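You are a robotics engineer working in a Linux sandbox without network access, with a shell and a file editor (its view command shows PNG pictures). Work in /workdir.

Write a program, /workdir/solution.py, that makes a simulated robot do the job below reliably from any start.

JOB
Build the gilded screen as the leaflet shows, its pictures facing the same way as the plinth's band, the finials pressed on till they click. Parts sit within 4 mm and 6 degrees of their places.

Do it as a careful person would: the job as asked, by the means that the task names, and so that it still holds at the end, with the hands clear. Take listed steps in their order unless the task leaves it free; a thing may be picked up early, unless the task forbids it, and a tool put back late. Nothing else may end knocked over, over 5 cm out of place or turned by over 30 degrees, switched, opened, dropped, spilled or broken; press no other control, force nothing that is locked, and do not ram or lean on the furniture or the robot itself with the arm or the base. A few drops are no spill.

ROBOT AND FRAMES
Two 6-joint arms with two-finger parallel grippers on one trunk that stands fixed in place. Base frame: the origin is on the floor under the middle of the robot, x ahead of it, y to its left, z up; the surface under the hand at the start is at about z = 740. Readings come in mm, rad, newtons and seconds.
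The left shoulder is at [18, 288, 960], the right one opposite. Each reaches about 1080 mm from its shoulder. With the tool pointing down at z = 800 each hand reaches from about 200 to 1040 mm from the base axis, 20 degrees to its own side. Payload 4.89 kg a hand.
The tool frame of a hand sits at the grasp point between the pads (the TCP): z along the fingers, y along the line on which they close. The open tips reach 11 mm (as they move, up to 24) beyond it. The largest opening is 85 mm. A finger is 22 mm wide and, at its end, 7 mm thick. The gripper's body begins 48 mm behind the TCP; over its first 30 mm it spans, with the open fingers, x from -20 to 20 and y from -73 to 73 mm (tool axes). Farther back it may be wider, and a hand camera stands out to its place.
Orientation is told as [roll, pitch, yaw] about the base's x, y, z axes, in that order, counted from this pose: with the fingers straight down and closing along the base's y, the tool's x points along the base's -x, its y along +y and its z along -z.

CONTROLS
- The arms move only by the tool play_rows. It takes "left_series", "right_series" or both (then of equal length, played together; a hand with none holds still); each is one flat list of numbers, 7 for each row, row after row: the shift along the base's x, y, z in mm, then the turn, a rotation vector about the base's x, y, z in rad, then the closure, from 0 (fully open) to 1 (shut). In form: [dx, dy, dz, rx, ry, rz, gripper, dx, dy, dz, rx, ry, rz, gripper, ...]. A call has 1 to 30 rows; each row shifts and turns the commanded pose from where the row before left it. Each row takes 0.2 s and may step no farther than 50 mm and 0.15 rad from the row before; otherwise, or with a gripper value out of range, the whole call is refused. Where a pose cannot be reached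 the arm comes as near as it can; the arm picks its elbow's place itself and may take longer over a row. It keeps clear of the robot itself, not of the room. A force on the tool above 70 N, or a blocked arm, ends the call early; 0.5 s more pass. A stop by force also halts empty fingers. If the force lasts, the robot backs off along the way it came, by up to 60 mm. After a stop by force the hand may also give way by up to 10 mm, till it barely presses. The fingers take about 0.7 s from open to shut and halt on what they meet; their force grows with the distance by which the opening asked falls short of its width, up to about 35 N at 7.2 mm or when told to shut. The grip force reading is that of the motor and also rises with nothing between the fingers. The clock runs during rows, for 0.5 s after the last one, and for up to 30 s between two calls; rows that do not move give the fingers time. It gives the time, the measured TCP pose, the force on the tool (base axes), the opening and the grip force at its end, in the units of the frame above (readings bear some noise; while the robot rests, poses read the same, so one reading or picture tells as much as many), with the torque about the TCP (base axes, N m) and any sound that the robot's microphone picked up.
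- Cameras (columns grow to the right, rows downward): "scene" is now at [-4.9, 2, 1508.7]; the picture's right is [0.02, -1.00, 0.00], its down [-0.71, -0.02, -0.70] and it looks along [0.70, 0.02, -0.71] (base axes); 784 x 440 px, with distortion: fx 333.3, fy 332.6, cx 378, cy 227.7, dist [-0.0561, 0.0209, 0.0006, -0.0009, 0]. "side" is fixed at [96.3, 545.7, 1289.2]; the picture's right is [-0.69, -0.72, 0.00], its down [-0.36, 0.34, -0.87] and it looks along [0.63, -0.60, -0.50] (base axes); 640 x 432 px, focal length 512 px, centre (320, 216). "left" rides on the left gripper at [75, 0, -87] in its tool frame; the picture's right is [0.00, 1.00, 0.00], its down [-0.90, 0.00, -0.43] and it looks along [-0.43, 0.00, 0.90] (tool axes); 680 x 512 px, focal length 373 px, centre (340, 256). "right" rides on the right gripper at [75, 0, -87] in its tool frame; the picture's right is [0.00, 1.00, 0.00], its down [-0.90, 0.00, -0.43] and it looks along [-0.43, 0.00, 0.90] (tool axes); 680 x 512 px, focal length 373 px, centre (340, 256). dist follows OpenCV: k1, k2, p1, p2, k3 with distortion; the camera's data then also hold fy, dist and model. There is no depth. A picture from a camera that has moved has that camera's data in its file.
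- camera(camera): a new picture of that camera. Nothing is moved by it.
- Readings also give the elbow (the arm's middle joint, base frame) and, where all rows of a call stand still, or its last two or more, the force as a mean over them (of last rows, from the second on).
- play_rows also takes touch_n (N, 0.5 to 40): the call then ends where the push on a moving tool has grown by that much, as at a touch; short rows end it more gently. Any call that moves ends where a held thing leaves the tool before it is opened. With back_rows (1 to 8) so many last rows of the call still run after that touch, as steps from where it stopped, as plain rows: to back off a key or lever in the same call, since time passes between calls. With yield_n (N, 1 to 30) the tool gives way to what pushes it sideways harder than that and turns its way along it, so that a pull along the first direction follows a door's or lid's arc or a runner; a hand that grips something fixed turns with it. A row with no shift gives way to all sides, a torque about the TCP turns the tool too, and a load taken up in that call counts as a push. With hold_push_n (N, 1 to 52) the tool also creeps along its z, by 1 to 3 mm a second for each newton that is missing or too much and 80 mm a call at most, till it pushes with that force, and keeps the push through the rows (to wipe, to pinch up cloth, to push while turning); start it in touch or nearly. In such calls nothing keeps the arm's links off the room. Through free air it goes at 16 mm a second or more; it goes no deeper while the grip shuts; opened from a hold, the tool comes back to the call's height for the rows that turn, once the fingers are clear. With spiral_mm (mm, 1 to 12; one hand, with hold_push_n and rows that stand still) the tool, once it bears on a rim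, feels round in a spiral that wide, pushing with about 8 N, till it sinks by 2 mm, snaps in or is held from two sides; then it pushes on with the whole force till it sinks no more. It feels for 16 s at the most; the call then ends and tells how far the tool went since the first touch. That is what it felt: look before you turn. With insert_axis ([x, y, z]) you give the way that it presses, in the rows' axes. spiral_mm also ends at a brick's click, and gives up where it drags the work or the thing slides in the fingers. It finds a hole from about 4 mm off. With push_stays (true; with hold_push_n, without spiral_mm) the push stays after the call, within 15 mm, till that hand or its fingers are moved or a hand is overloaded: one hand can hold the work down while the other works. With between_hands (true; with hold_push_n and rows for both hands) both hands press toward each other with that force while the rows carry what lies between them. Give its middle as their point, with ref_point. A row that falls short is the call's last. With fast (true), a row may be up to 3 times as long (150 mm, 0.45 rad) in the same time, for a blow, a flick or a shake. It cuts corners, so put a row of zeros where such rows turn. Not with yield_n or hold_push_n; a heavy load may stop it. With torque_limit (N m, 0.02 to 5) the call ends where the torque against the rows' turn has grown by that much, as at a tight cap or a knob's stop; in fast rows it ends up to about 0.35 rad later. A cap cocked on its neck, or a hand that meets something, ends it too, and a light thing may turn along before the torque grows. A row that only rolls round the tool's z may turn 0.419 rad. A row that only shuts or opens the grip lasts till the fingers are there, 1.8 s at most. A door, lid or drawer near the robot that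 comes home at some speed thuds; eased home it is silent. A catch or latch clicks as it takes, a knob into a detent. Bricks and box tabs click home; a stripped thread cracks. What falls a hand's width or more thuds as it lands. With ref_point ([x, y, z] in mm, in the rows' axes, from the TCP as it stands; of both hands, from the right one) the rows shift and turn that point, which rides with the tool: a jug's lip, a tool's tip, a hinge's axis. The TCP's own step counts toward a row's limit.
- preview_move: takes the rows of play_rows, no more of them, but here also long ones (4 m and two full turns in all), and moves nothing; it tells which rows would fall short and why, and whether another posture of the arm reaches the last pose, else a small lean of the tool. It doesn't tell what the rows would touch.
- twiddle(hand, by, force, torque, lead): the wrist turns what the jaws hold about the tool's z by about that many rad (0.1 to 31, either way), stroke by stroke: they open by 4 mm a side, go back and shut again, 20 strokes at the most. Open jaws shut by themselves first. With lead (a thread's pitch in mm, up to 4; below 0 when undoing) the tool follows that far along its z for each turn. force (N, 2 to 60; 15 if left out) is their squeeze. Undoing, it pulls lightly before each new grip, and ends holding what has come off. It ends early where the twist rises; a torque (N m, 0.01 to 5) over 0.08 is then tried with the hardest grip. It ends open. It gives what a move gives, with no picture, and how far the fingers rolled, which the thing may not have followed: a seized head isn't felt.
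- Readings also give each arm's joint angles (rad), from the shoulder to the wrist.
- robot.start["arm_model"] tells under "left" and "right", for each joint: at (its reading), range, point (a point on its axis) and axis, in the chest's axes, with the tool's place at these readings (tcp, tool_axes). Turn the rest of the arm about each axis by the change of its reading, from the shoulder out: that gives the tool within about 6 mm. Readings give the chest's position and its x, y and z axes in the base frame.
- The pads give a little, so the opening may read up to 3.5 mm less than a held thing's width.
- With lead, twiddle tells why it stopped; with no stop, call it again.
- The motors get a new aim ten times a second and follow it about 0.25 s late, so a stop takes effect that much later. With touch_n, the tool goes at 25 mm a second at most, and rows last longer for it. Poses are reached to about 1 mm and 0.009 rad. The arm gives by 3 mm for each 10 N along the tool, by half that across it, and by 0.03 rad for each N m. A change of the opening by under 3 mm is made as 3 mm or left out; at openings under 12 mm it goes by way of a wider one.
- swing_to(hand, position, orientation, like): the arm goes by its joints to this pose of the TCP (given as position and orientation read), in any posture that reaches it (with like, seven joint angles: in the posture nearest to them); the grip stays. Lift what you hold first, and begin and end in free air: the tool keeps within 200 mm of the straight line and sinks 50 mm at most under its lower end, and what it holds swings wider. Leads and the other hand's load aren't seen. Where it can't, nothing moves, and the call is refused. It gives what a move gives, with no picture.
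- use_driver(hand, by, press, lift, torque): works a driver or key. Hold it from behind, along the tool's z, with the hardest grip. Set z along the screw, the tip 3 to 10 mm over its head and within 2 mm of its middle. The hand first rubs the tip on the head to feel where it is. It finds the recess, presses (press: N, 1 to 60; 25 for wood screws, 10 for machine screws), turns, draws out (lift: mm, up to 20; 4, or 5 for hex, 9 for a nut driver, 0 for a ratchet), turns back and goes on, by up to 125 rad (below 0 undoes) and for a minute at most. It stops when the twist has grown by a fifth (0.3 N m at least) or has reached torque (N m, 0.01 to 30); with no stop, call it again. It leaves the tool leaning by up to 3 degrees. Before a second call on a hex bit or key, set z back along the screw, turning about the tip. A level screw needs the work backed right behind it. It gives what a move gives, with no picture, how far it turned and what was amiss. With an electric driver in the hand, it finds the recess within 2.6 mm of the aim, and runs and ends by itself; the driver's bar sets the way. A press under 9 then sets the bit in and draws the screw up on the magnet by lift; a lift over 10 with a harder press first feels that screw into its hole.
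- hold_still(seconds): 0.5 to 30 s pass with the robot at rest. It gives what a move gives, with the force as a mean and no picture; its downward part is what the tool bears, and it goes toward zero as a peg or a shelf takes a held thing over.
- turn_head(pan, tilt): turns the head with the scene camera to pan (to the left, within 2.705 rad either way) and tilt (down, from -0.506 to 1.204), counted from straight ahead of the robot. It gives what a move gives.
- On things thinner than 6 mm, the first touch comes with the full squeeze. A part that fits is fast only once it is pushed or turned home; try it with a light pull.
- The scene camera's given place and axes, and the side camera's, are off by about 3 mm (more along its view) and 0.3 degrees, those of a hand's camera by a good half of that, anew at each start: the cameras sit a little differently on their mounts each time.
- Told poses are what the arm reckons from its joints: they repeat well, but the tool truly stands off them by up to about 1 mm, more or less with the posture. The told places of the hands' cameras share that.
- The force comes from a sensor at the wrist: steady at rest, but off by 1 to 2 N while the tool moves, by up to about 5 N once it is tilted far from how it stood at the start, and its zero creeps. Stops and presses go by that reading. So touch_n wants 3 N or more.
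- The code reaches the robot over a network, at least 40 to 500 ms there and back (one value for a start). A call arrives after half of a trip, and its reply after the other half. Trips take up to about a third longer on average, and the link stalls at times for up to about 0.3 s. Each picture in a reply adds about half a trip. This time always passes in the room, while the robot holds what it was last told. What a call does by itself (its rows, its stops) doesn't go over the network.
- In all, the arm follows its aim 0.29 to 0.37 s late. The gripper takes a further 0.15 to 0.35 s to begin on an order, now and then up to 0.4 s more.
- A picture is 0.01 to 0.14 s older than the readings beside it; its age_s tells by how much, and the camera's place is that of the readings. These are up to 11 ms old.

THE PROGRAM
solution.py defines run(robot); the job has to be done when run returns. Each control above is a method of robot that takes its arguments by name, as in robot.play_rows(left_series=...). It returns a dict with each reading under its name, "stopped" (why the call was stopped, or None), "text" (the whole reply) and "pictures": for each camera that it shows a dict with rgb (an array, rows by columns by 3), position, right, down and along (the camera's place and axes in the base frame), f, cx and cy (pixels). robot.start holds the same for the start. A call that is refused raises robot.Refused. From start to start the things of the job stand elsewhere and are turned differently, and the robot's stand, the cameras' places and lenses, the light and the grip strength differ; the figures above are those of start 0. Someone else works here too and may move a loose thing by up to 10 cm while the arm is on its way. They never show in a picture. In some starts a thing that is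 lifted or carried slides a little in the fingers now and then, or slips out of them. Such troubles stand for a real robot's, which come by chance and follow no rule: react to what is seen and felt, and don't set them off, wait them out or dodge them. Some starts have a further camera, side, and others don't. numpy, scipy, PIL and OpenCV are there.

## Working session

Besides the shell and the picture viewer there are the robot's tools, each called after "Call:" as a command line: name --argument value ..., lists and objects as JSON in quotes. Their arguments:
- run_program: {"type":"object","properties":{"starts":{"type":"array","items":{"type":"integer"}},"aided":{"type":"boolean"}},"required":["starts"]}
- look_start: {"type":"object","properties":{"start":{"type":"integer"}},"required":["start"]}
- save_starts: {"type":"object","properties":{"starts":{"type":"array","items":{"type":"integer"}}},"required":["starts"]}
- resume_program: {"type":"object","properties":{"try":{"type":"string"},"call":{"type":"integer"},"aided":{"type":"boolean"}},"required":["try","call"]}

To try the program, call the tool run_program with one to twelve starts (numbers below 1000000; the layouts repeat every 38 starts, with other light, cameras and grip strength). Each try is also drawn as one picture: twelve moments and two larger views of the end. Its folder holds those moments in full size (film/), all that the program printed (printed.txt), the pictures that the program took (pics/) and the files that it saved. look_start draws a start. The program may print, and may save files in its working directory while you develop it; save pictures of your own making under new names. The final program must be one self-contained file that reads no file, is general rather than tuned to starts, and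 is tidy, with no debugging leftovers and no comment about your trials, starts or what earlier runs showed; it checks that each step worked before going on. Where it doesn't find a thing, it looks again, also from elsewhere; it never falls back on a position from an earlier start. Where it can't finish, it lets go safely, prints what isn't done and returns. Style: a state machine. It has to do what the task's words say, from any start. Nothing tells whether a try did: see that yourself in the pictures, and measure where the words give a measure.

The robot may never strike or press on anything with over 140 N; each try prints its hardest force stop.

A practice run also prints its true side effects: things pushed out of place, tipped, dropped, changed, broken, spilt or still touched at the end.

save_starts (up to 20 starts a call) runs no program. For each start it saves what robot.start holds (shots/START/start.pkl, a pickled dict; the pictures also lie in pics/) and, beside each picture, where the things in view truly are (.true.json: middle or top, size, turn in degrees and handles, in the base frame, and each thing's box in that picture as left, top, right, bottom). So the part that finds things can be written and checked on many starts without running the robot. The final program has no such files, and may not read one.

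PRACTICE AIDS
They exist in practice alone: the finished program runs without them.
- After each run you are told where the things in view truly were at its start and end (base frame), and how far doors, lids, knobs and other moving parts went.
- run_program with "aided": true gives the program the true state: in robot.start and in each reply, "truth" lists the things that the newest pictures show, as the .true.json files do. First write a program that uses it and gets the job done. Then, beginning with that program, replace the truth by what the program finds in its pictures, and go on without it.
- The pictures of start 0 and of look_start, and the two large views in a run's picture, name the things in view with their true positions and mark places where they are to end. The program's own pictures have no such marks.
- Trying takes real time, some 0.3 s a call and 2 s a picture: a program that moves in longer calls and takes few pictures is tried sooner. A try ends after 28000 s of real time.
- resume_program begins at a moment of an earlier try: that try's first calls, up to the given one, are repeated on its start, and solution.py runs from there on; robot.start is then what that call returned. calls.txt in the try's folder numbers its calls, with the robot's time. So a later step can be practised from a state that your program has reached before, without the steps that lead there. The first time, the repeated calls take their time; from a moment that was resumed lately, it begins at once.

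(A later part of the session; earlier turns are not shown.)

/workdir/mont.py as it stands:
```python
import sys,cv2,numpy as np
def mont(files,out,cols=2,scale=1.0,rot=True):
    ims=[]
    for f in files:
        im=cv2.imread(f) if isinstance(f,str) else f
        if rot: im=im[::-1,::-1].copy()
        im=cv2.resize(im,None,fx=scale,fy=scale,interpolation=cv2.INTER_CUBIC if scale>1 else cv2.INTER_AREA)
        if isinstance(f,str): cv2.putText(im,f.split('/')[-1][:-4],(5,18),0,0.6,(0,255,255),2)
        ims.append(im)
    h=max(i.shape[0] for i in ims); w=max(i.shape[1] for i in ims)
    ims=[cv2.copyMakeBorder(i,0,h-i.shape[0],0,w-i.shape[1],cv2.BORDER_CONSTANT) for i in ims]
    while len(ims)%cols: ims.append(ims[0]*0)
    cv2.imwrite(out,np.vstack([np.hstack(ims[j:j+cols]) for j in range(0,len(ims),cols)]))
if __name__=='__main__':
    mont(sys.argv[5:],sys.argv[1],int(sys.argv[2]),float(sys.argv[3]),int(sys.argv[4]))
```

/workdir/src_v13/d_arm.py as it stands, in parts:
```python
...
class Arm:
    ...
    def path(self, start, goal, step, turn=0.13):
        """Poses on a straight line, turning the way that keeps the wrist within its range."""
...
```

View /workdir/runs/038_start218/film.png

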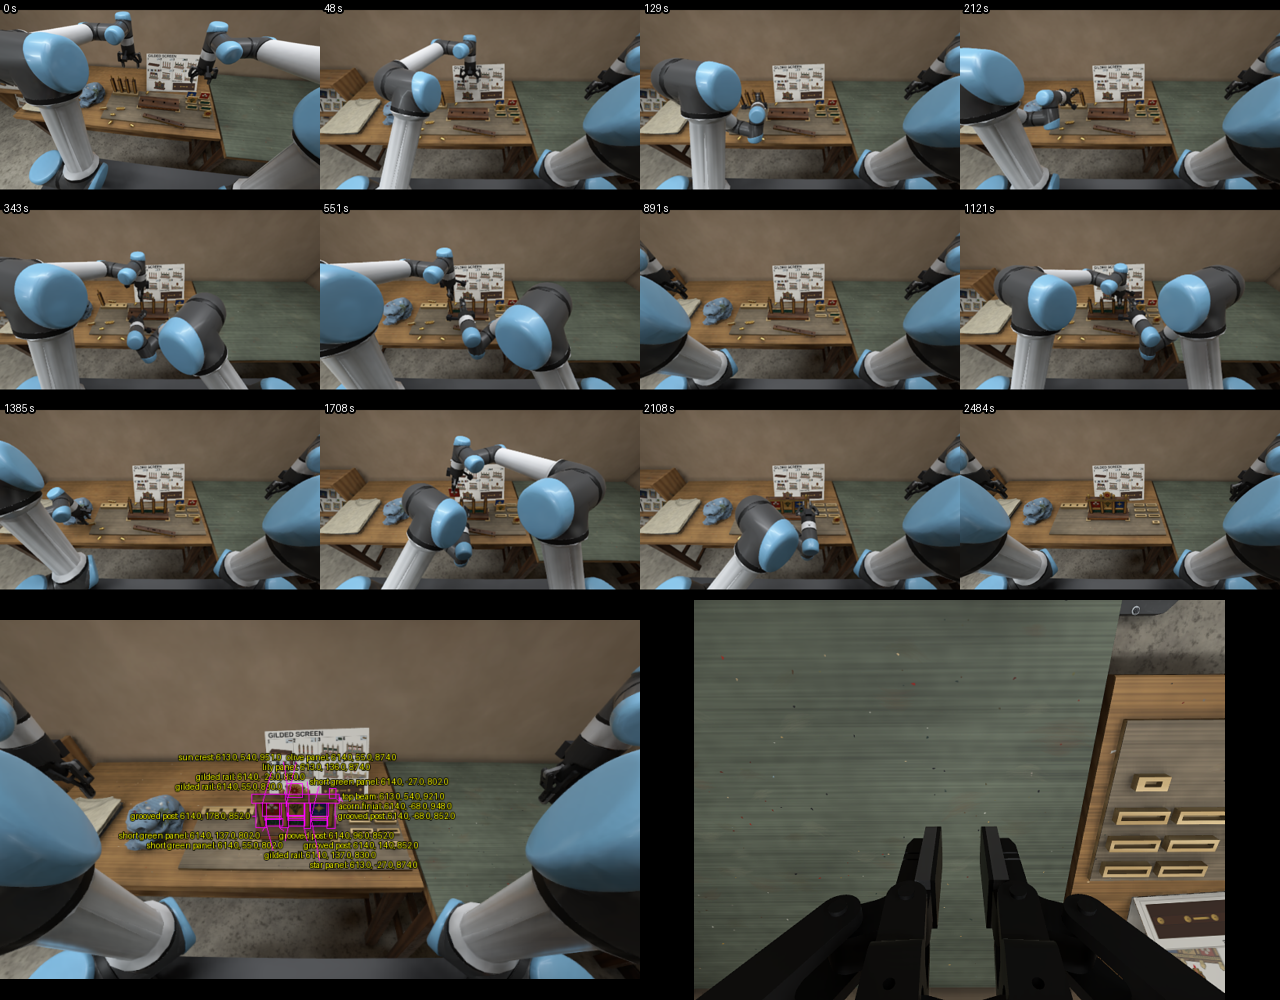

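```bash
cd /workdir && cat src/g_scene.py
```

```text
# ------------------------------------------------------------------ finding things

def find_plinth(view):
    """Where a picture from afar most likely shows the plinth, and how well it matches there."""
    cells = np.array([650, 0, 740 - TABLE_TOP]) + lattice((X, 350, 5), (Y, 500, 5))
    cells = cells[view.sees(cells)]
    view.neutral = (0.08, 0.08, np.median(view.tint[..., 2]) + 0.2)
    share = np.mean([view.shows('dark', cells + shift) for shift in lattice((X, 25, 25), (Y, 25, 25))], 0)
    guesses = []
    for tile in tiles(cells[share > 0.4], 120):
        frames = [pose(tile.mean(0), yaw * Z) for yaw in np.arange(-1.56, 1.57, 0.06)]
        guesses.append(scan(PLINTH, frames, tile - tile.mean(0), [view], 3)[0][1])
    fits = [refine(PLINTH, guess, [view], [8, 8, 1, 1e-3, 1e-3, 0.05]) for guess in guesses]
    return max(fits, key=lambda fit: fit[1], default=(None, 0))


def inward(points, support):
    """How far points lie within the outline of an upright box, seen from above."""
    middle, half = support
    return (half - np.abs(points - middle[:3, 3]))[..., :2].min(-1)


def tiles(points, size):
    """The points, sorted into squares."""
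    _, labels = np.unique(np.floor(points[:, :2] / size), axis=0, return_inverse=True)
    return [points[labels.ravel() == label] for label in range(labels.max(initial=-1) + 1)]


def best_views(views, shape, frame, solids, most):
    """The views that show the most of a shape."""
    points = apply(frame, np.vstack([corners(shape.hull), shape.hull[0][0][:3, 3]]))
    middle = points.mean(0)
    worth = [view.sees(points, solids).mean() ** 2 / norm(middle - view.eye) for view in views]
    return [views[i] for i in np.argsort(worth)[::-1][:most] if worth[i] > 0.2 * max(worth)]


def well_shown(part, views, solids):
    """Whether one of the views shows the greater half of a part."""
    points = apply(part.pose, part.kind.shape.points)
    return any(view.sees(points, solids).mean() > 0.5 for view in views)


def paint_share(kind, frame, views, solids, unseen=1):
    """The share of a part's painted faces that the views show in the right paint, if they show any."""
    right = seen = 0
    for view, (paint, points, normal) in itertools.product(views, kind.paints):
        points = apply(frame, points)
        keep = view.sees(points, solids)
        if normal is not None:
            keep &= unit(view.eye - points) @ (frame[:3, :3] @ normal) > 0.2
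        if keep.any():
            right, seen = right + view.shows(paint, points[keep]).sum(), seen + keep.sum()
    return right / seen if seen else unseen


def motif_share(kind, frame, views, solids):
    """How far the views agree that a panel's motif lies as this pose has it, and not upside down."""
    right = seen = 0
    marks = [apply(about(frame, kind.centre, turn * frame[:3, 0]), kind.motif) for turn in (0, np.pi)]
    for view in views:
        plain, covered, bare = (sample(view.tint, view.project(points))[view.sees(points, solids)]
                                for points in [apply(frame, kind.paints[0][1])] + marks)
        if len(plain) > 5 and unit(frame[:3, 3] - view.eye) @ frame[:3, 0] > 0.3:
            covered, bare = (np.linalg.norm(tints - np.median(plain, 0), axis=1) > 0.25 for tints in (covered, bare))
            right, seen = right + covered.sum() + (~bare).sum(), seen + len(covered) + len(bare)
    return right / (seen + 4)


def right_way_up(kind, frame, views, solids):
    """The pose of a part; that of a picture panel is turned round if the views clearly show it so."""
    if not kind.motif:
        return frame
    turns = [about(frame @ side, kind.centre, quarters * QUARTER * frame[:3, 0])
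             for side in (UPRIGHT, HALF_TURN) for quarters in range(4)]
    shares = [motif_share(kind, turned, views, solids) for turned in turns]
    return turns[np.argmax(shares)] if max(shares) > max(shares[0] + 0.25, 0.65) else frame


def convincing(kind, quality, paint):
    """Whether edges and paint together show a part; a small one matches by chance more easily."""
    return paint > 0.15 and quality > 0.32 + 3 / kind.radius + 0.45 * max(0.7 - paint, 0)


def close_in(kind, shape, frame, views, solids, sigma, axes, steps):
    """Scans for a part round a pose with ever finer steps, up to twice sigma along and about the axes."""
    extent = 2 * np.array(sigma, float)
    levers, axes = kind.levers(frame, axes), axes[:3, :3].T
    for step in steps:
        shifts = lattice(*((axis, most, step) for axis, most in zip(axes, extent)))
        turns = [0 * X] + [side * size * axis for axis, lever, most in zip(axes, levers, extent[3:])
                           for size in np.arange(1, most * lever / step + 0.3) * step / lever for side in (-1, 1)]
        frames = [about(frame, kind.centre, turn) for turn in turns]
        found = scan(shape, frames, shifts, views, 0.6 * step, solids, pull=0.003)
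        frame = max(found, key=lambda entry: entry[0] - 0.05 * norm(turn_between(frame, entry[1])))[1]
        extent = np.minimum(extent, np.r_[[1.2 * step] * 3, 2.2 * step / levers])
    return frame


def polish(kind, shape, frame, views, solids, sigma, axes=UPRIGHT):
    """The best fit of a part within about twice sigma of a pose, and the share of its edges that match."""
    centre = apply(frame, kind.centre)
    step = 2.2 * np.mean([norm(view.eye - centre) / view.focal[0] for view in views])
    starts = [frame] + [close_in(kind, shape, frame, views, solids, sigma, axes, steps)
                        for steps in ((step, step), (2 * step, 1.5 * step, step))]
    fits = [refine(shape, start, views, sigma, solids, axes, kind.centre) for start in starts]
    return max(fits, key=lambda fit: fit[1] - 0.4 * norm(turn_between(frame, fit[0])[:2]))


def best_polish(kind, frame, views, solids, sigmas, axes):
    """Fits a part within narrower and wider bounds; a fit farther off has to match better."""
    fits = [polish(kind, kind.shape, frame, views, solids, sigma, axes) for sigma in sigmas]
    return max(fits, key=lambda fit: fit[1] - min(0.01 * kind.moved(frame, fit[0]), 0.08))


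def fit_held(kind, frame, views, solids, tool):
    """Fits a part between the pads of a tool; one that matches poorly may have slid or swung far."""
    near, quality = best_polish(kind, frame, views, solids, [kind.slack(1), kind.slack(3)], tool)
    if quality < 0.55:
        pads = apply(inverse(frame), tool[:3, 3])
        frames = [about(frame, pads, turn * tool[:3, 1]) for turn in np.arange(-0.6, 0.6, 2 / kind.radius)]
        rough = scan(kind.shape, frames, lattice((tool[:3, 0], 30, 2), (tool[:3, 2], 30, 2)), views, 1.5, solids)
        far, match = polish(kind, kind.shape, rough[0][1], views, solids, kind.slack(1), tool)
        if match > quality + 0.15:
            return far, match
    return near, quality


def fit_resting(part, views, solids, level, upright, may_lean=True):
    """Fits a part that rests somewhere; it is taken to lean only if that matches clearly better."""
    kind, shape, frame = part.kind, part.shape, part.pose
    sigma, tilt = kind.sigma(frame, level, upright), kind.righting(frame)
    flat, quality = frame, -1
    if norm(tilt) < (0.5 if kind is FINIAL else 0.2):
        flat, quality = polish(kind, shape, about(frame, kind.centre, tilt), views, solids,
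                               sigma * (1, 1, 1, 0.03, 0.03, 1))
    if may_lean:
        leaning, match = polish(kind, shape, frame, views, solids, sigma)
        if match > quality + 0.08:
            return kind.unrolled(leaning), match
    return kind.unrolled(flat), quality


def triangulate(rivals, views, solids, reach):
    """The rival that the last view shows best, and the views shifted by the few mm by which they miss it."""
    frame, _ = max((fit_resting(rival, views[-1:], solids, reach, 3) for rival in rivals), key=lambda fit: fit[1])
    part = Part(rivals[0].kind, frame, rivals[0].holder)
    frames = [fit_resting(part, [view], solids, 4, 4)[0] for view in views[:-1]] + [frame]
    centres = [apply(frame, part.kind.centre) for frame in frames]
    sights = [unit(centre - view.eye) for centre, view in zip(centres, views)]
    across = [np.eye(3) - np.outer(sight, sight) for sight in sights]
    depth = (sum(sights[-1] @ flat @ (centre - centres[-1]) for flat, centre in zip(across, centres))
             / (sights[-1] @ sum(across) @ sights[-1] + 0.02))
    part, views = Part(part.kind, shifted(frames[-1], depth * sights[-1]), part.holder), list(map(copy.copy, views))
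    for view, flat, centre in zip(views, across, centres):
        miss = flat @ (part.centre - centre)
        if norm(miss) < 6:
            view.camera = shifted(view.camera, miss)
    return part, views


def fit_each(part, views, solids, level, upright):
    """Fits a resting part; returns how well the worst view matches, and the pose as the last view has it."""
    frame, _ = fit_resting(part, views, solids, level, upright)
    frames, matches = zip(*(refine(part.shape, frame, [view], [0.7] * 3 + [1e-3] * 3, solids, reaches=(3, 2, 1.5))
                            for view in views))
    return min(matches), frames[-1]


def lies_farther_along(shape, frame, view, solids):
    """Whether a view shows a long part better elsewhere along its length, where its long edges match alike."""
    rival = scan(shape, [frame], lattice((frame[:3, 1], 110, 1)), [view], 0.8, solids)[0][1]
    here, there = (refine(shape, start, [view], [1] * 3 + [1e-3] * 3, solids)[1] for start in (frame, rival))
    return apart(frame, rival) > 5 and there > here + 0.1


class Body:
    """A shape at a pose in a joint fit; sigma bounds how it may move about its pivot."""

    def __init__(self, shape, frame, blockers, sigma, pivot=None):
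        self.shape, self.frame, self.blockers, self.sigma = shape, frame, blockers, sigma
        self.pivot = frame if pivot is None else pivot

    def moved(self, change):
        return self.pivot @ nudge(change) @ inverse(self.pivot) @ self.frame


def lock_on(view, bodies):
    """Shifts a camera across its view till the bodies' outlines lie on the picture's edges.

    Tells whether the picture shows enough of them for that; if not, the camera stays.
    A far shift has to match clearly better than a near one.
    """
    right, down = view.camera[:3, :2].T
    shifts, total = lattice((right, 27, 0.75), (down, 27, 0.75)), 0
    for body in bodies:
        points, normals = view.outline(body.shape, body.frame, body.blockers)
        total = total + view.score(apply(body.frame, points), normals, shifts, 0.6)
    total = total * np.interp(np.linalg.norm(shifts, axis=1), (9, 13), (1, 0.75))
    best = shifts[total.argmax()]
    locked = total.max() > total[np.linalg.norm(shifts - best, axis=1) > 3].max() + 15
    if locked:
        view.camera = shifted(view.camera, -best)
    return locked


def fit_together(views, bodies):
    """Fits cameras and bodies to each other; returns the bodies' poses and how well each matches."""
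    count = len(bodies)
    terms = [(view, body.shape, in_sight(view.eye, body.frame[:3, 3], body.shape.reach, body.blockers),
              lambda change, b=b, v=v: inverse(views[v].camera @ nudge(change[6 * (count + v):][:6]))
              @ bodies[b].moved(change[6 * b:][:6]))
             for b, body in enumerate(bodies) for v, view in enumerate(views)]
    sigma = [body.sigma for body in bodies] + [view.doubt for view in views]
    change, matches = adjust(terms, np.ravel(sigma), (3, 3, 2, 2, 1.5, 1.5))
    change, matches = change.reshape(-1, 6), matches.reshape(count, -1, 2).sum(1)
    for view, step in zip(views, change[count:]):
        view.camera = view.camera @ nudge(step)
    return [body.moved(step) for body, step in zip(bodies, change)], matches[:, 0] / (matches[:, 1] + 5)


class Part:
    """A loose part: where it was last seen, in what holder, how well it matched, and whether a slot has caught it."""

    def __init__(self, kind, frame, holder=(), quality=0.0):
        self.kind, self.pose, self.holder, self.quality = kind, frame, list(holder), quality
        self.caught = False

    @property
    def shape(self):
        return self.kind.shape.within(self.holder)

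    @property
    def hull(self):
        return placed(self.pose, self.kind.shape.hull)

    @property
    def centre(self):
        return apply(self.pose, self.kind.centre)

    def read_motif(self, views, solids):
        """Turns the part as its picture shows; one that stands turned is in no holder."""
        frame = right_way_up(self.kind, self.pose, views, solids)
        if frame is not self.pose:
            self.pose, self.holder = frame, []
            self.pose, self.quality = fit_resting(self, views, solids, 2, 2)


class Scene:
    """The jig with its slots, holders and leaflet, and the loose parts that are not in a hand."""

    def __init__(self, jig):
        self.jig, self.seen_from = jig, UPRIGHT
        self.steps = leaflet_steps()
        self.holders = []
        self.leaflet = placed(jig, [box((0, 110), (-330, 330), (0, 320), pose((135, 0, TABLE_TOP), 0.4 * Y))])
        self.parts = []

    def built(self, *kinds):
        """The filled slots, of these kinds or of all."""
        return [slot for step in self.steps for slot in step if slot.filled and (slot.kind in kinds or not kinds)]

    def next_slots(self):
        """The empty slots of the first step that is not complete."""
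        empty = ([slot for slot in step if not slot.filled] for step in self.steps)
        return next(filter(None, empty), [])

    def solids(self, *without, holders=True):
        """Boxes round all that stands on the board or the table, except for some parts or slots."""
        return (placed(self.jig, PLINTH.cores) + (self.holders if holders else [])
                + [solid for part in self.parts if part not in without for solid in part.hull]
                + [solid for slot in self.built() if slot not in without
                   for solid in placed(self.jig @ slot.seat, slot.kind.shape.hull)])

    def obstacles(self, *without):
        return self.solids(*without) + placed(self.jig, [BOARD, TABLE] + CLUTTER) + self.leaflet

    def ground(self, middle=(-40, 40, 0), reach=(260, 520)):
        """Points on which a part may rest: on the table, the board or the plinth."""
        flat = np.array(middle) * (1, 1, 0) + lattice((X, reach[0], 3), (Y, reach[1], 3))
        layers, free = [], np.ones(len(flat), bool)
        for height, support in ((0, PLINTH.hull[0]), (BOARD_TOP, BOARD), (TABLE_TOP, TABLE)):
            layers.append(flat[free & (inward(flat, support) > -3)] + height * Z)
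            free &= inward(flat, support) < 3
        points = apply(self.jig, np.vstack(layers))
        return points[distance_to(points + 20 * Z, self.leaflet) > -3]

    def heights(self, part):
        """How high the points of a part lie over the table, the board or the plinth."""
        points = apply(inverse(self.jig) @ part.pose, part.kind.shape.points)
        floor = np.full(len(points), TABLE_TOP)
        for height, support in ((BOARD_TOP, BOARD), (0, PLINTH.hull[0])):
            floor[inward(points, support) > 2] = height
        return points[:, 2] - floor

    def sunk(self, part):
        """How deep a part seems to reach into the table, the board or the plinth."""
        points = apply(inverse(self.jig) @ part.pose, part.kind.shape.points)
        return -distance_to(points, [TABLE, BOARD, PLINTH.hull[0]]).min()

    def settled(self, part):
        """The part's pose, cleared of the few mm by which it seems to float above or sink into its support."""
        heights = [height for height in self.heights(part) if abs(height) < 4]
        return part.pose if part.holder else raised(part.pose, -min(heights, default=0))

    def free_spots(self):
        """Places on the board in front of the plinth, the freest first."""
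        points = apply(self.jig, spots((-110, 0, BOARD_TOP), (X, 20, 20), (Y, 320, 40)))
        freedom = np.minimum(distance_to(points, self.solids()), 70) - 0.02 * np.abs(points[:, 1])
        return points[np.argsort(-freedom)]

    def find_jig(self, views):
        """Fits the plinth to pictures from nearby; tells whether they show it."""
        frames = [self.jig @ spin(Z, yaw) for yaw in np.arange(-4, 5) * 0.02]
        solids = self.solids()[len(PLINTH.cores):]
        frame = scan(PLINTH, frames, lattice((X, 24, 2), (Y, 24, 2)), views, 1.6, solids)[0][1]
        frame, quality = refine(PLINTH, frame, views, [3, 3, 3, 1e-4, 1e-4, 0.02], solids)
        if quality > 0.3:
            self.move_jig(frame)
            self.seen_from = UPRIGHT
        return quality > 0.3

    def move_jig(self, frame):
        """Notes the jig's pose; where the board has been pushed, what rests on it has gone along."""
        if apart(self.jig, frame) > 6:
            way = frame @ inverse(self.jig)
            for part in self.parts:
                if inward(apply(inverse(self.jig), part.centre), BOARD) > 0:
                    part.pose = way @ part.pose
            self.holders = placed(way, self.holders)
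        self.jig = frame

    def board_tint(self, views, default):
        """The colour in which these views show the bare board."""
        board = apply(self.jig, spots((-110, 0, BOARD_TOP), (X, 40, 10), (Y, 380, 10)))
        tints = [tint for view in views for tint in sample(view.tint, view.project(board))[view.sees(board)]]
        return np.median(tints, 0) if len(tints) > 50 else default

    def find_leaflet(self, views):
        frames = [self.jig @ pose((170, 0, TABLE_TOP + 7), yaw * Z) @ spin(Y, lean)
                  for yaw in np.arange(-5, 6) * 0.04 for lean in (0.42, 0.5, 0.58)]
        shifts = lattice((self.jig[:3, 0], 50, 5), (self.jig[:3, 1], 140, 4))
        frame = scan(LEAFLET, frames, shifts, views, 5, self.solids())[0][1]
        frame, quality = refine(LEAFLET, frame, views, [10, 10, 5, 0.01, 0.1, 0.05], reaches=(8, 6, 4, 3, 2))
        if quality > 0.35:
            self.leaflet = placed(frame, LEAFLET.hull)

    def keys(self, kind, rest, ground):
        """Where the telling point of a resting part may be; a fallen part may reach out over the board's edge."""
        local = apply(inverse(self.jig), ground)
        if rest.holder:
            ground = ground[abs(local[:, 2] - BOARD_TOP) < 1]
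        elif rest.fallen:
            ledge = (local[:, 2] < BOARD_TOP - 1) & (inward(local, BOARD) > -1.3 * kind.radius)
            ground = np.vstack([ground, ground[ledge] + (BOARD_TOP - TABLE_TOP) * Z])
        return ground + rest.key_height * Z

    def guesses(self, kind, rest, views, ground):
        """Rough poses wherever the views show the telling paint, the likeliest first."""
        solids = self.solids(holders=not rest.holder) + self.leaflet
        points = self.keys(kind, rest, ground)
        votes = np.array([view.shows(rest.paint, points) & view.sees(points) for view in views])
        points, votes = points[votes.any(0)], votes[:, votes.any(0)]
        seen = np.array([view.sees(points, solids) for view in views])
        points = points[(votes & seen).sum(0) > 0.35 * seen.sum(0)]
        shape = kind.shape.within(rest.holder)
        reach = np.hypot(*apply(rest.frame, corners(shape.hull))[:, :2].T).max()
        yaws = np.linspace(-np.pi, np.pi, int(reach * 0.8) + 1, endpoint=False)
        if rest.holder:
            # The holders stand square to the plinth.
            yaws = turn_between(UPRIGHT, self.jig)[2] + np.arange(2 if kind.two_faced else 4) * QUARTER
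        found = []
        for tile in tiles(points, 45):
            if len(tile) > 2:
                middle = tile.mean(0)
                frames = [pose(middle, yaw * Z) @ rest.frame for yaw in yaws]
                near = best_views(views, shape, frames[0], solids, 3)
                best = scan(shape, frames, tile - middle, near, 2.5, solids, 100)[:8]
                found += itertools.islice(((score, frame) for score, frame in best if score > 0.45
                                           and paint_share(kind, frame, near, solids, unseen=rest.fallen) >= 0.5), 2)
        return [frame for _, frame in sorted(found, key=lambda guess: -guess[0])]

    def missing(self, kind):
        return kind.count - len(self.built(kind)) - sum(part.kind is kind for part in self.parts)

    def search(self, kind, rests, views, ground):
        """Adds the missing parts of a kind, as far as the views show them resting in one of these ways."""
        wanted, fits = self.missing(kind), []
        for rest in rests:
            solids, tried = self.solids(holders=not rest.holder), []
            for frame in self.guesses(kind, rest, views, ground):
                if len(tried) > 3 + 3 * wanted:
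                    break
                part, near = Part(kind, frame, rest.holder), best_views(views, kind.shape, frame, solids, 4)
                if (well_shown(part, near, solids if rest.fallen else []) and gaps(part.hull[:1], solids).min() > -8
                        and sum(norm(part.centre - other) < 12 for other in tried) < 2):
                    tried.append(part.centre)
                    part.pose, part.quality = fit_resting(part, near, solids, 2.5, 2, may_lean=not rest.holder)
                    part.read_motif(near, solids)
                    paint = paint_share(kind, part.pose, near, solids, unseen=rest.fallen)
                    if (paint > 0.45 and convincing(kind, part.quality - rest.doubt, paint)
                            and self.sunk(part) < (5 if rest.fallen else 12)):
                        rough = scan(part.shape, [part.pose], lattice(), near, 2, solids)[0][0]
                        fits.append((part.quality + rough + 0.5 * paint - rest.doubt, part))
        for _, part in sorted(fits, key=lambda fit: -fit[0]):
            if self.missing(kind) and gaps(part.hull[:1], self.solids(holders=not part.holder)).min() > -3.5:
                self.parts.append(part)
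                for holder in placed(part.pose, part.holder):
                    self.holders = [old for old in self.holders if gaps([old], [holder])[0] > -8] + [holder]

    def take_stock(self, views, ground, thorough=True):
        """Forgets parts that have gone; looks for the missing ones as they usually rest, if thorough also as fallen."""
        for part in list(self.parts):
            near = best_views(views, part.kind.shape, part.pose, self.solids(part), 3)
            if (len(near) > 1 and np.linalg.norm(ground - part.centre, axis=1).min() < part.kind.radius + 30
                    and not self.follow(part, near[::-1], 1.5, 1)):
                self.parts.remove(part)
        for kind in KINDS * 2:
            if self.missing(kind):
                self.search(kind, [rest for rest in kind.rests if thorough or not rest.fallen], views, ground)

    def follow(self, part, views, level, upright):
        """Fits a loose part anew, as the last view has it; tells whether each view shows it there."""
        kind = part.kind
        solids = [solid for solid in self.solids(part) if distance_to(part.centre[None], [solid])[0] > 0]
        rivals = [Part(kind, frame, part.holder) for frame in kind.lookalikes(part.pose)]
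        fits = [fit_each(rival, views, solids, level, upright) for rival in rivals]
        if max(quality for quality, _ in fits) < 0.55:
            fits.append(fit_each(*triangulate(rivals, views, solids, 2 + 2 * level), solids, 1.2, 1.2))
        fits = [(quality, paint_share(kind, frame, views, solids), frame) for quality, frame in fits]
        part.quality, paint, frame = max(fits, key=lambda fit: fit[0] + 0.5 * fit[1])
        built = [solid for slot in self.built(kind) for solid in placed(self.jig @ slot.seat, kind.shape.hull)]
        if (not convincing(kind, part.quality + 0.04, paint) or distance_to(apply(frame, [kind.centre]), built) < 0
                or kind is BEAM and lies_farther_along(kind.shape, frame, views[-1], solids)):
            return False
        part.pose = frame
        part.read_motif(views, solids)
        return True

    def find_caught(self, part, slot, twin, views):
        """Looks for a part that is caught askew on its way into a slot; tells whether the views show it."""
        kind, seat, solids = part.kind, self.jig @ slot.seat @ twin, self.solids(slot)
        shifts, fits = lattice((X, 12, 2), (Y, 6, 2), (Z, 8, 2)), []
        rocking = np.minimum(16 / np.abs(kind.sole[:, :2]).max(0), 0.55)
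        turns = lattice(*zip((Y, X, Z), (*rocking, 0.2), (2.5, 2.5, 5) / kind.levers(seat, seat)[[1, 0, 2]]))
        for height, start in itertools.product(np.arange(10, kind.stroke + 12, 16), kind.lookalikes(seat)[:2]):
            frames = [about(raised(start, height), kind.sole.mean(0), turn) for turn in turns]
            frame = scan(kind.shape, frames, shifts, views, 1.5, solids)[0][1]
            frame, quality = polish(kind, kind.shape, frame, views, solids, kind.sigma(frame, 2, 2))
            paint = paint_share(kind, frame, views, solids, unseen=0)
            if paint > 0.7 and convincing(kind, quality - 0.1, paint):
                fits.append((quality + 0.5 * paint, frame))
        _, part.pose = max(fits, key=lambda fit: fit[0], default=(0, seat))
        return kind.moved(seat, part.pose) > 8

    def measure(self, views, slot, frame, tool=None):
        """Fits the cameras, the screen's frame and one part near its slot together.

        The part is in the fingers if the pose of a tool is given. All is then taken to be where the
        first view shows it; where that one doesn't show the screen, it goes by what its camera last
        saw. Returns the part's pose, the pose that its anchors leave for it, and the share of its
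        edges that match.
        """
        kind, told = slot.kind, views[0].camera
        others = [other for other in self.built(POST, BEAM) if other is not slot]
        hull, solids = placed(frame, kind.shape.hull), self.solids(slot)
        bodies = [Body(PLINTH, self.jig, solids[len(PLINTH.cores):] + hull, [1e-4] * 6)]
        bodies += [Body(other.kind.shape, self.jig @ other.seat, self.solids(slot, other) + hull,
                        [0.5, 0.5, 0.2, 0.003, 0.003, 2 / other.kind.shape.hull[0][1][1] ** 2]) for other in others]
        for view in views[1:]:
            before = view.eye
            if not lock_on(view, bodies):
                views = views[:1]
            elif norm(view.eye - before) > 7:
                views[0].camera, self.seen_from = shifted(told, view.eye - before), UPRIGHT
        if lock_on(views[0], bodies):
            self.seen_from = told
        elif apart(told, self.seen_from) < 100:
            views[0].doubt = 0.15 * views[0].doubt
        fit_together(views, bodies)
        if tool is None:
            sigmas, axes = [[0.3, 0.3, rise, 0.01, 0.01, 0.01] for rise in (1.5, kind.stroke / 2)], UPRIGHT
            frame, _ = best_polish(kind, frame, views, solids, sigmas, axes)
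        else:
            sigmas, axes = [kind.slack(1)], tool
            frame, _ = fit_held(kind, views[0].camera @ inverse(told) @ frame, views, solids, tool)
        bodies.append(Body(kind.shape, frame, solids, sigmas[0], pose(apply(frame, kind.centre), axes[:3, :3])))
        frames, quality = fit_together(views, bodies)
        joint = apply(self.jig, slot.joint)
        offsets = [apply(frames[1 + others.index(other)] @ inverse(self.jig @ other.seat), joint) - joint
                   for other in slot.anchors]
        seat = shifted(self.jig @ slot.seat, np.mean(offsets or [0 * X], 0) * (1, 1, 0))
        drift = told @ inverse(views[0].camera)
        level = pose(apply(drift, joint), turn_between(UPRIGHT, drift) * Z) @ pose(-joint)
        self.move_jig(raised(level @ self.jig, -level[2, 3]))
        for view in views:
            view.camera = level @ view.camera
        return level @ frames[-1], level @ seat, quality[-1]
```

```bash
cd /workdir && cat > pf.py <<'E'
"""pf.py RUN n1 n2 ... : pictures of a final-build try by number (or a-b)"""
import sys,glob,os,cv2,numpy as np
from mont import mont
run=sys.argv[1]; cols=int(os.environ.get('C',4)); sc=float(os.environ.get('S',0.55))
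fs=sorted(glob.glob(f'runs/{run}/pics/*.png'),key=lambda f:int(os.path.basename(f).split('_')[0]))
ims=[]
for a in sys.argv[2:]:
    lo,hi=(map(int,a.split('-')) if '-' in a else (int(a),int(a)))
    for f in fs:
        n=int(os.path.basename(f).split('_')[0])
        if lo<=n<=hi:
            im=cv2.imread(f); im=(255*(im/255.)**0.7).astype('uint8'); im=cv2.resize(im,None,fx=sc,fy=sc,interpolation=cv2.INTER_AREA)
            cv2.putText(im,os.path.basename(f)[:-4],(5,18),0,0.6,(0,255,255),2); ims.append(im)
mont(ims,'v/a.png',cols,1,0)
E
python pf.py 038_start218 0-55
```

```text
(no output)
```

View /workdir/v/a.png

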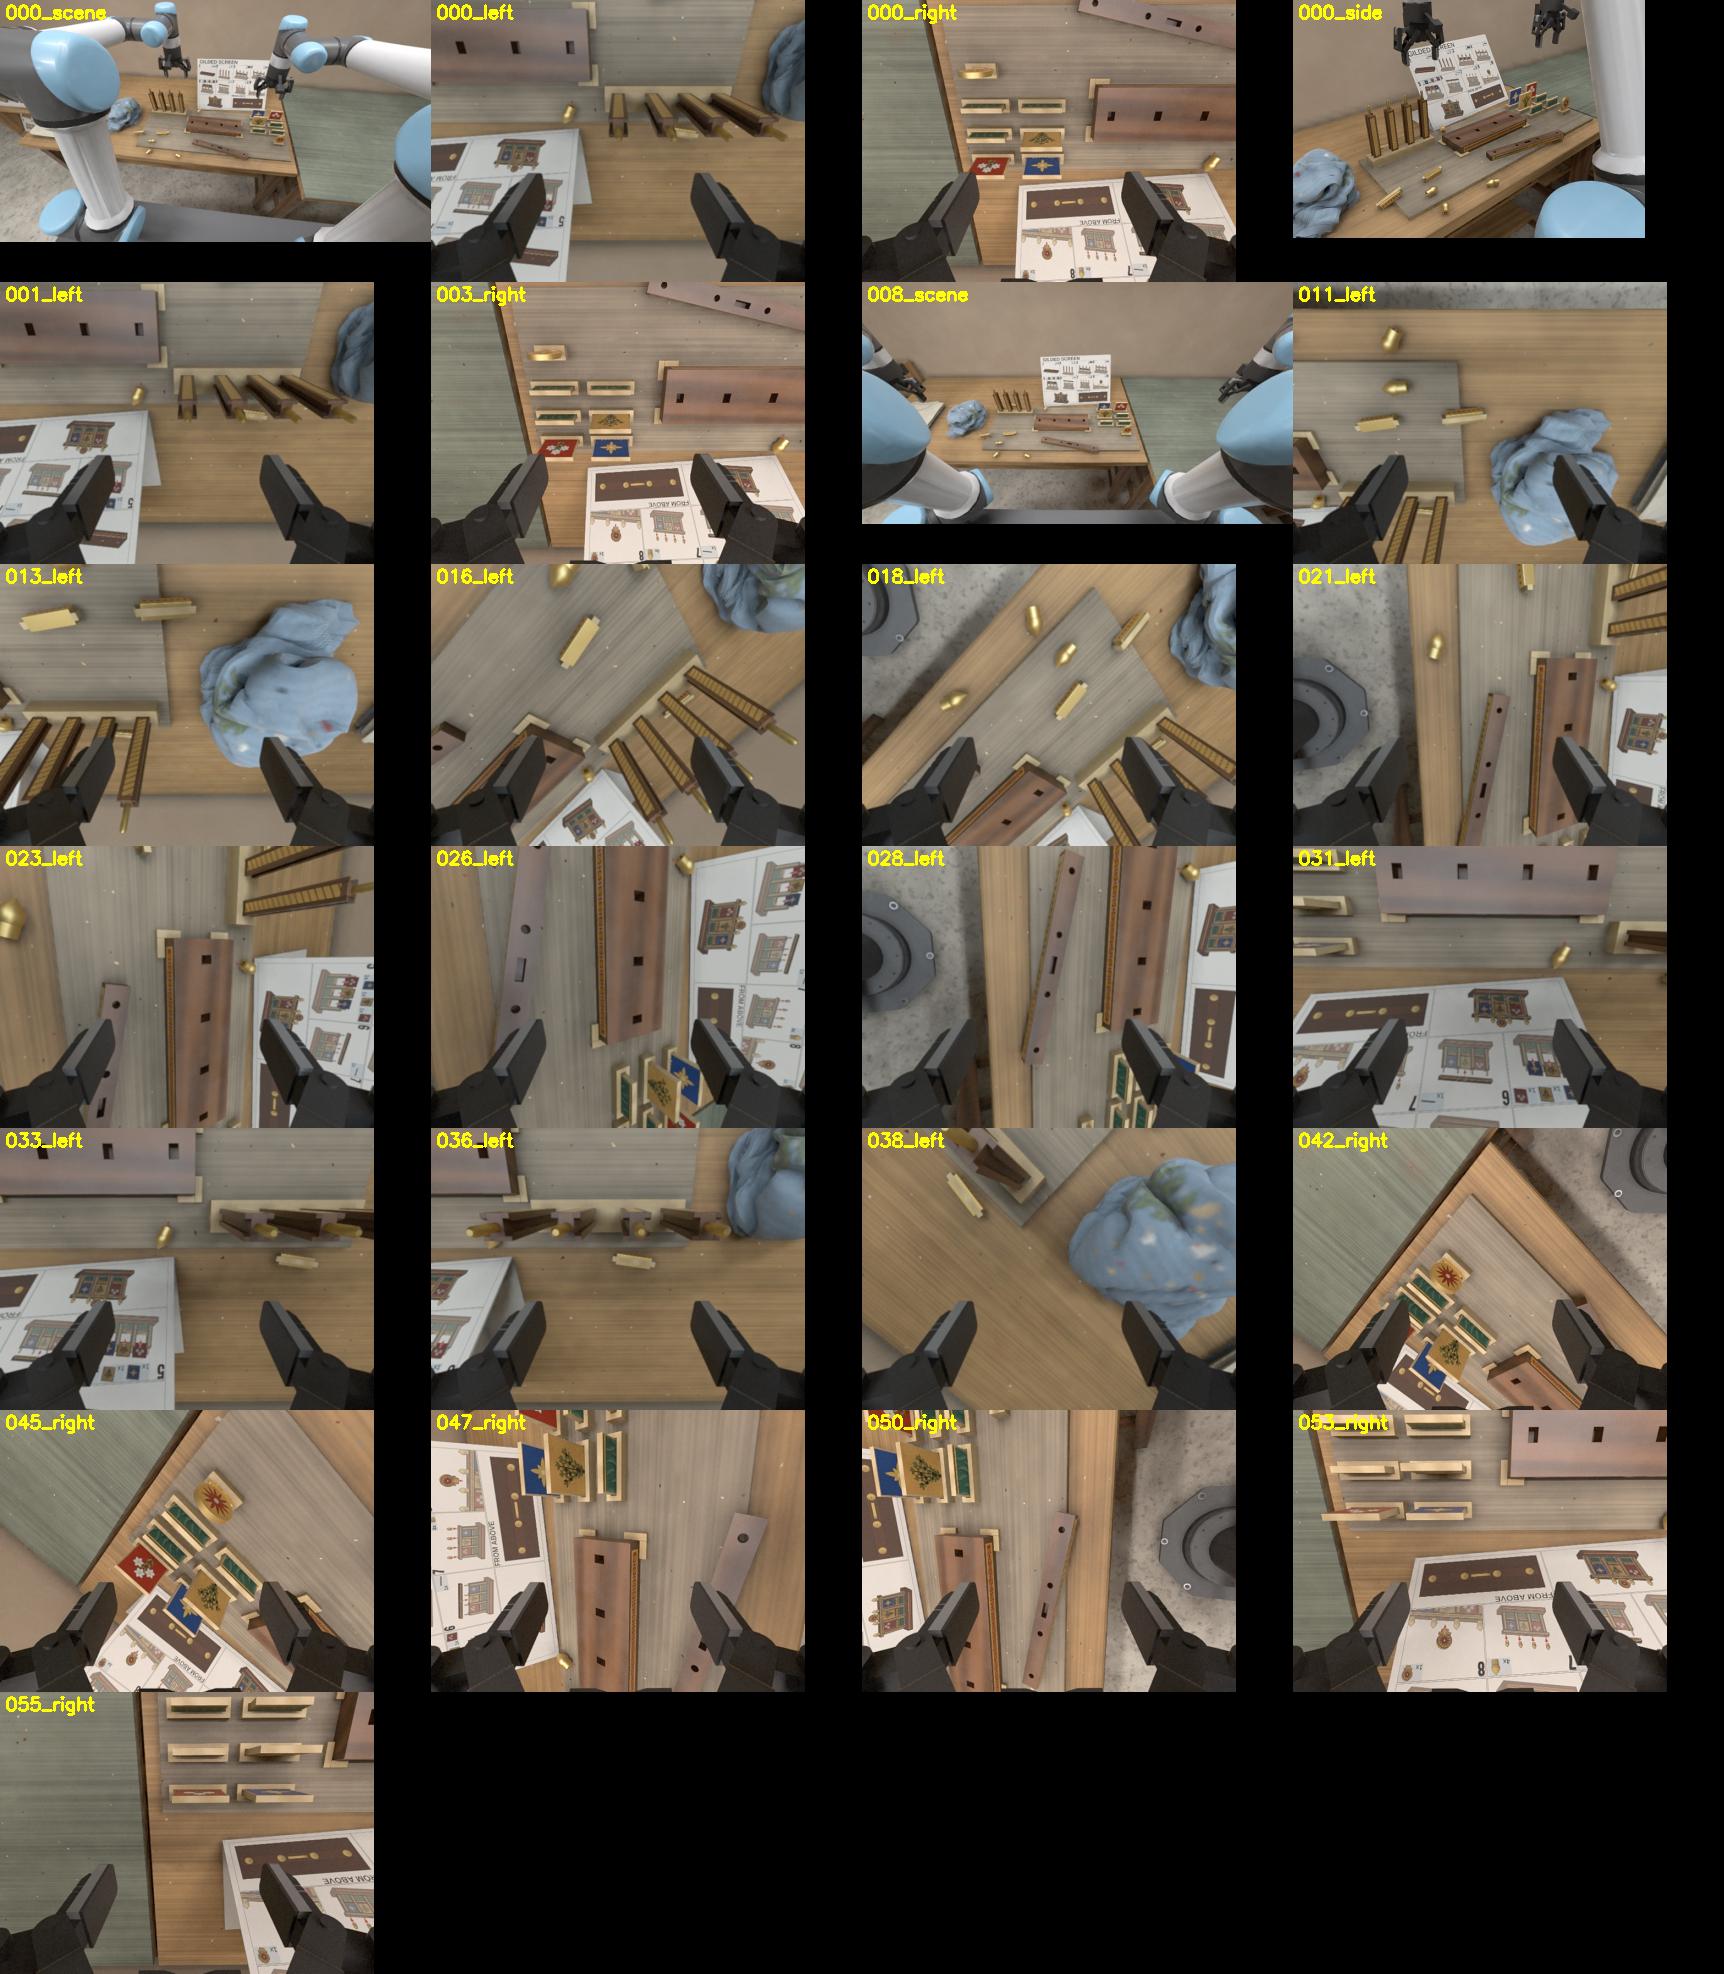

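```bash
cd /workdir && C=5 S=0.5 python pf.py 038_start218 237-406
```

```text
(no output)
```

View /workdir/v/a.png

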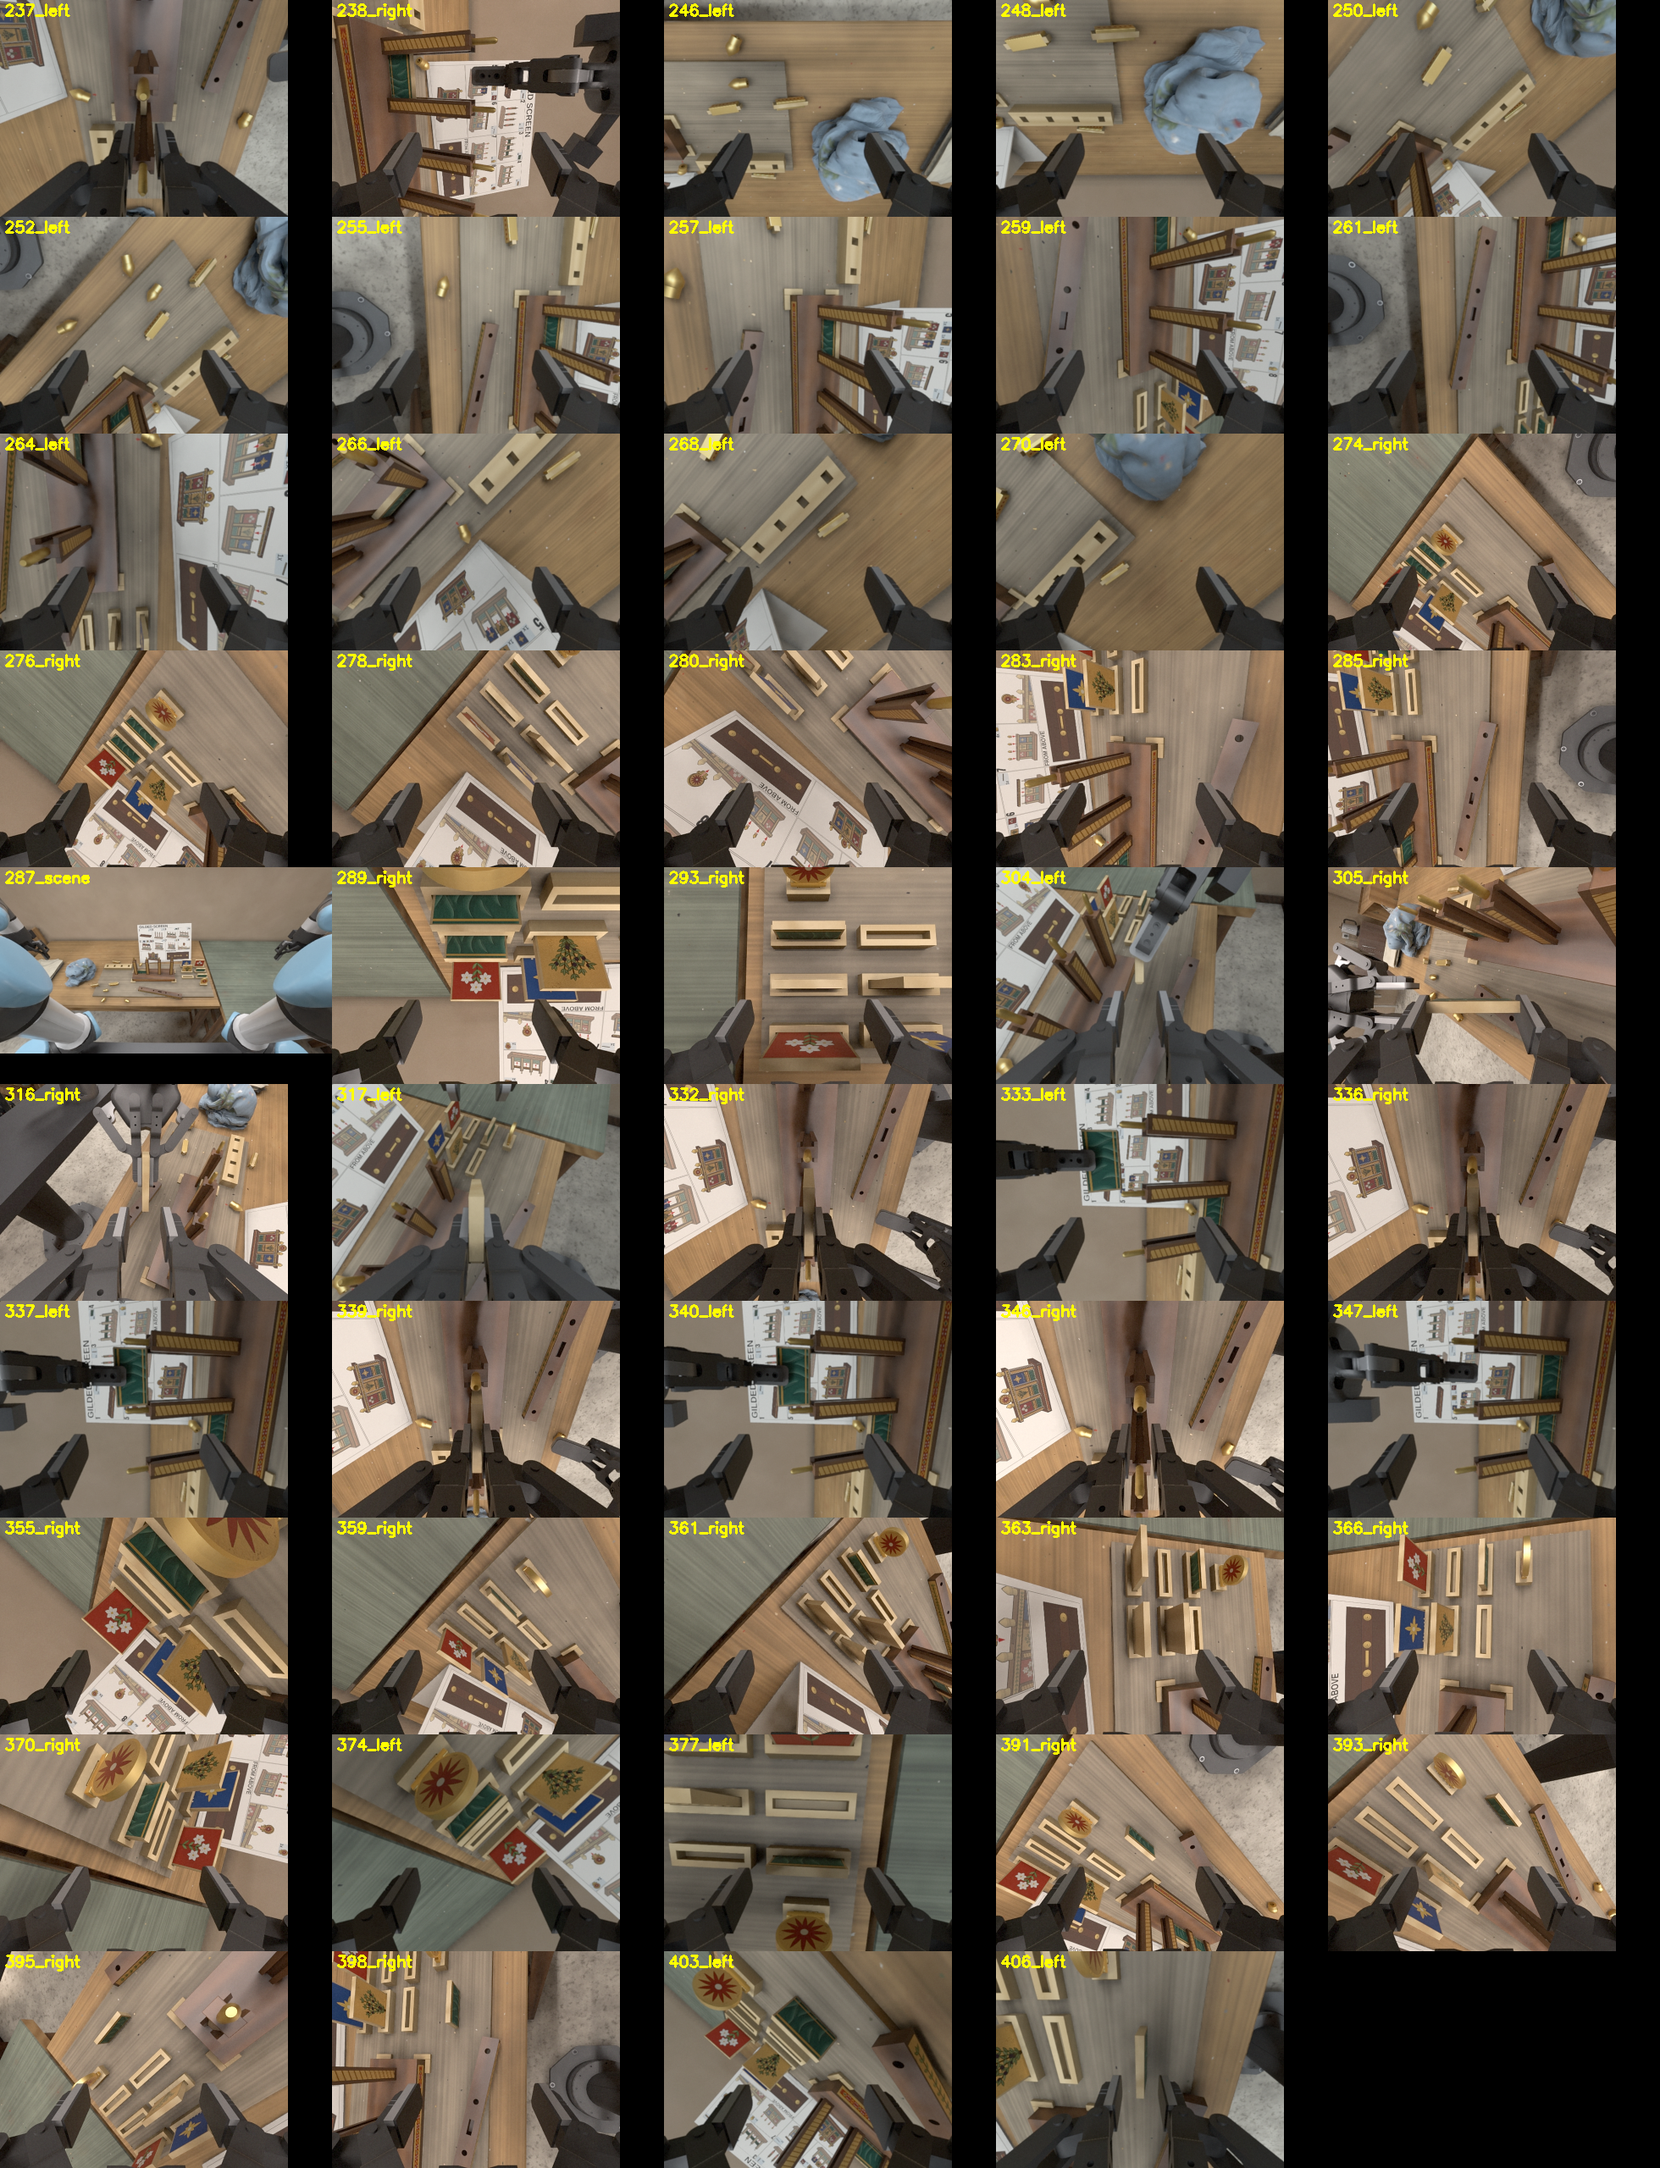

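```bash
cd /workdir && cat > t.py <<'E'
import cv2,numpy as np
from mont import mont
P='runs/038_start218/pics/'
def crop(f,x,y,r=60,s=4):
    im=cv2.imread(P+f+'.png'); im=(255*(im/255.)**0.6).astype('uint8')
    im=im[max(y-r,0):y+r,max(x-r,0):x+r]; im=cv2.resize(im,None,fx=s*60/r,fy=s*60/r,interpolation=cv2.INTER_CUBIC); cv2.putText(im,f,(5,18),0,0.6,(0,255,255),2); return im
k=680/291.4
ims=[crop('391_right',int((1154-1008)*k),int((1862-1755)*k)),crop('393_right',int((1522-1344)*k),int((1830-1755)*k)),crop('395_right',int(115*k),int((2052-1974)*k)),crop('398_right',int((458-336)*k),int((2028-1974)*k)),crop('403_left',int((815-672)*k),int((2050-1974)*k),100),crop('333_left',int((1115-1008)*k),int((1175-1097)*k),100)]
for f in ('415_left','416_right','419_left','420_right','428_left','429_right'):
    im=cv2.imread(P+f+'.png'); im=(255*(im/255.)**0.6).astype('uint8'); im=cv2.resize(im,(480,361)); cv2.putText(im,f,(5,18),0,0.6,(0,255,255),2); ims.append(im)
mont(ims,'v/a.png',3,1,0)
E
python t.py
```

```text
(no output)
```

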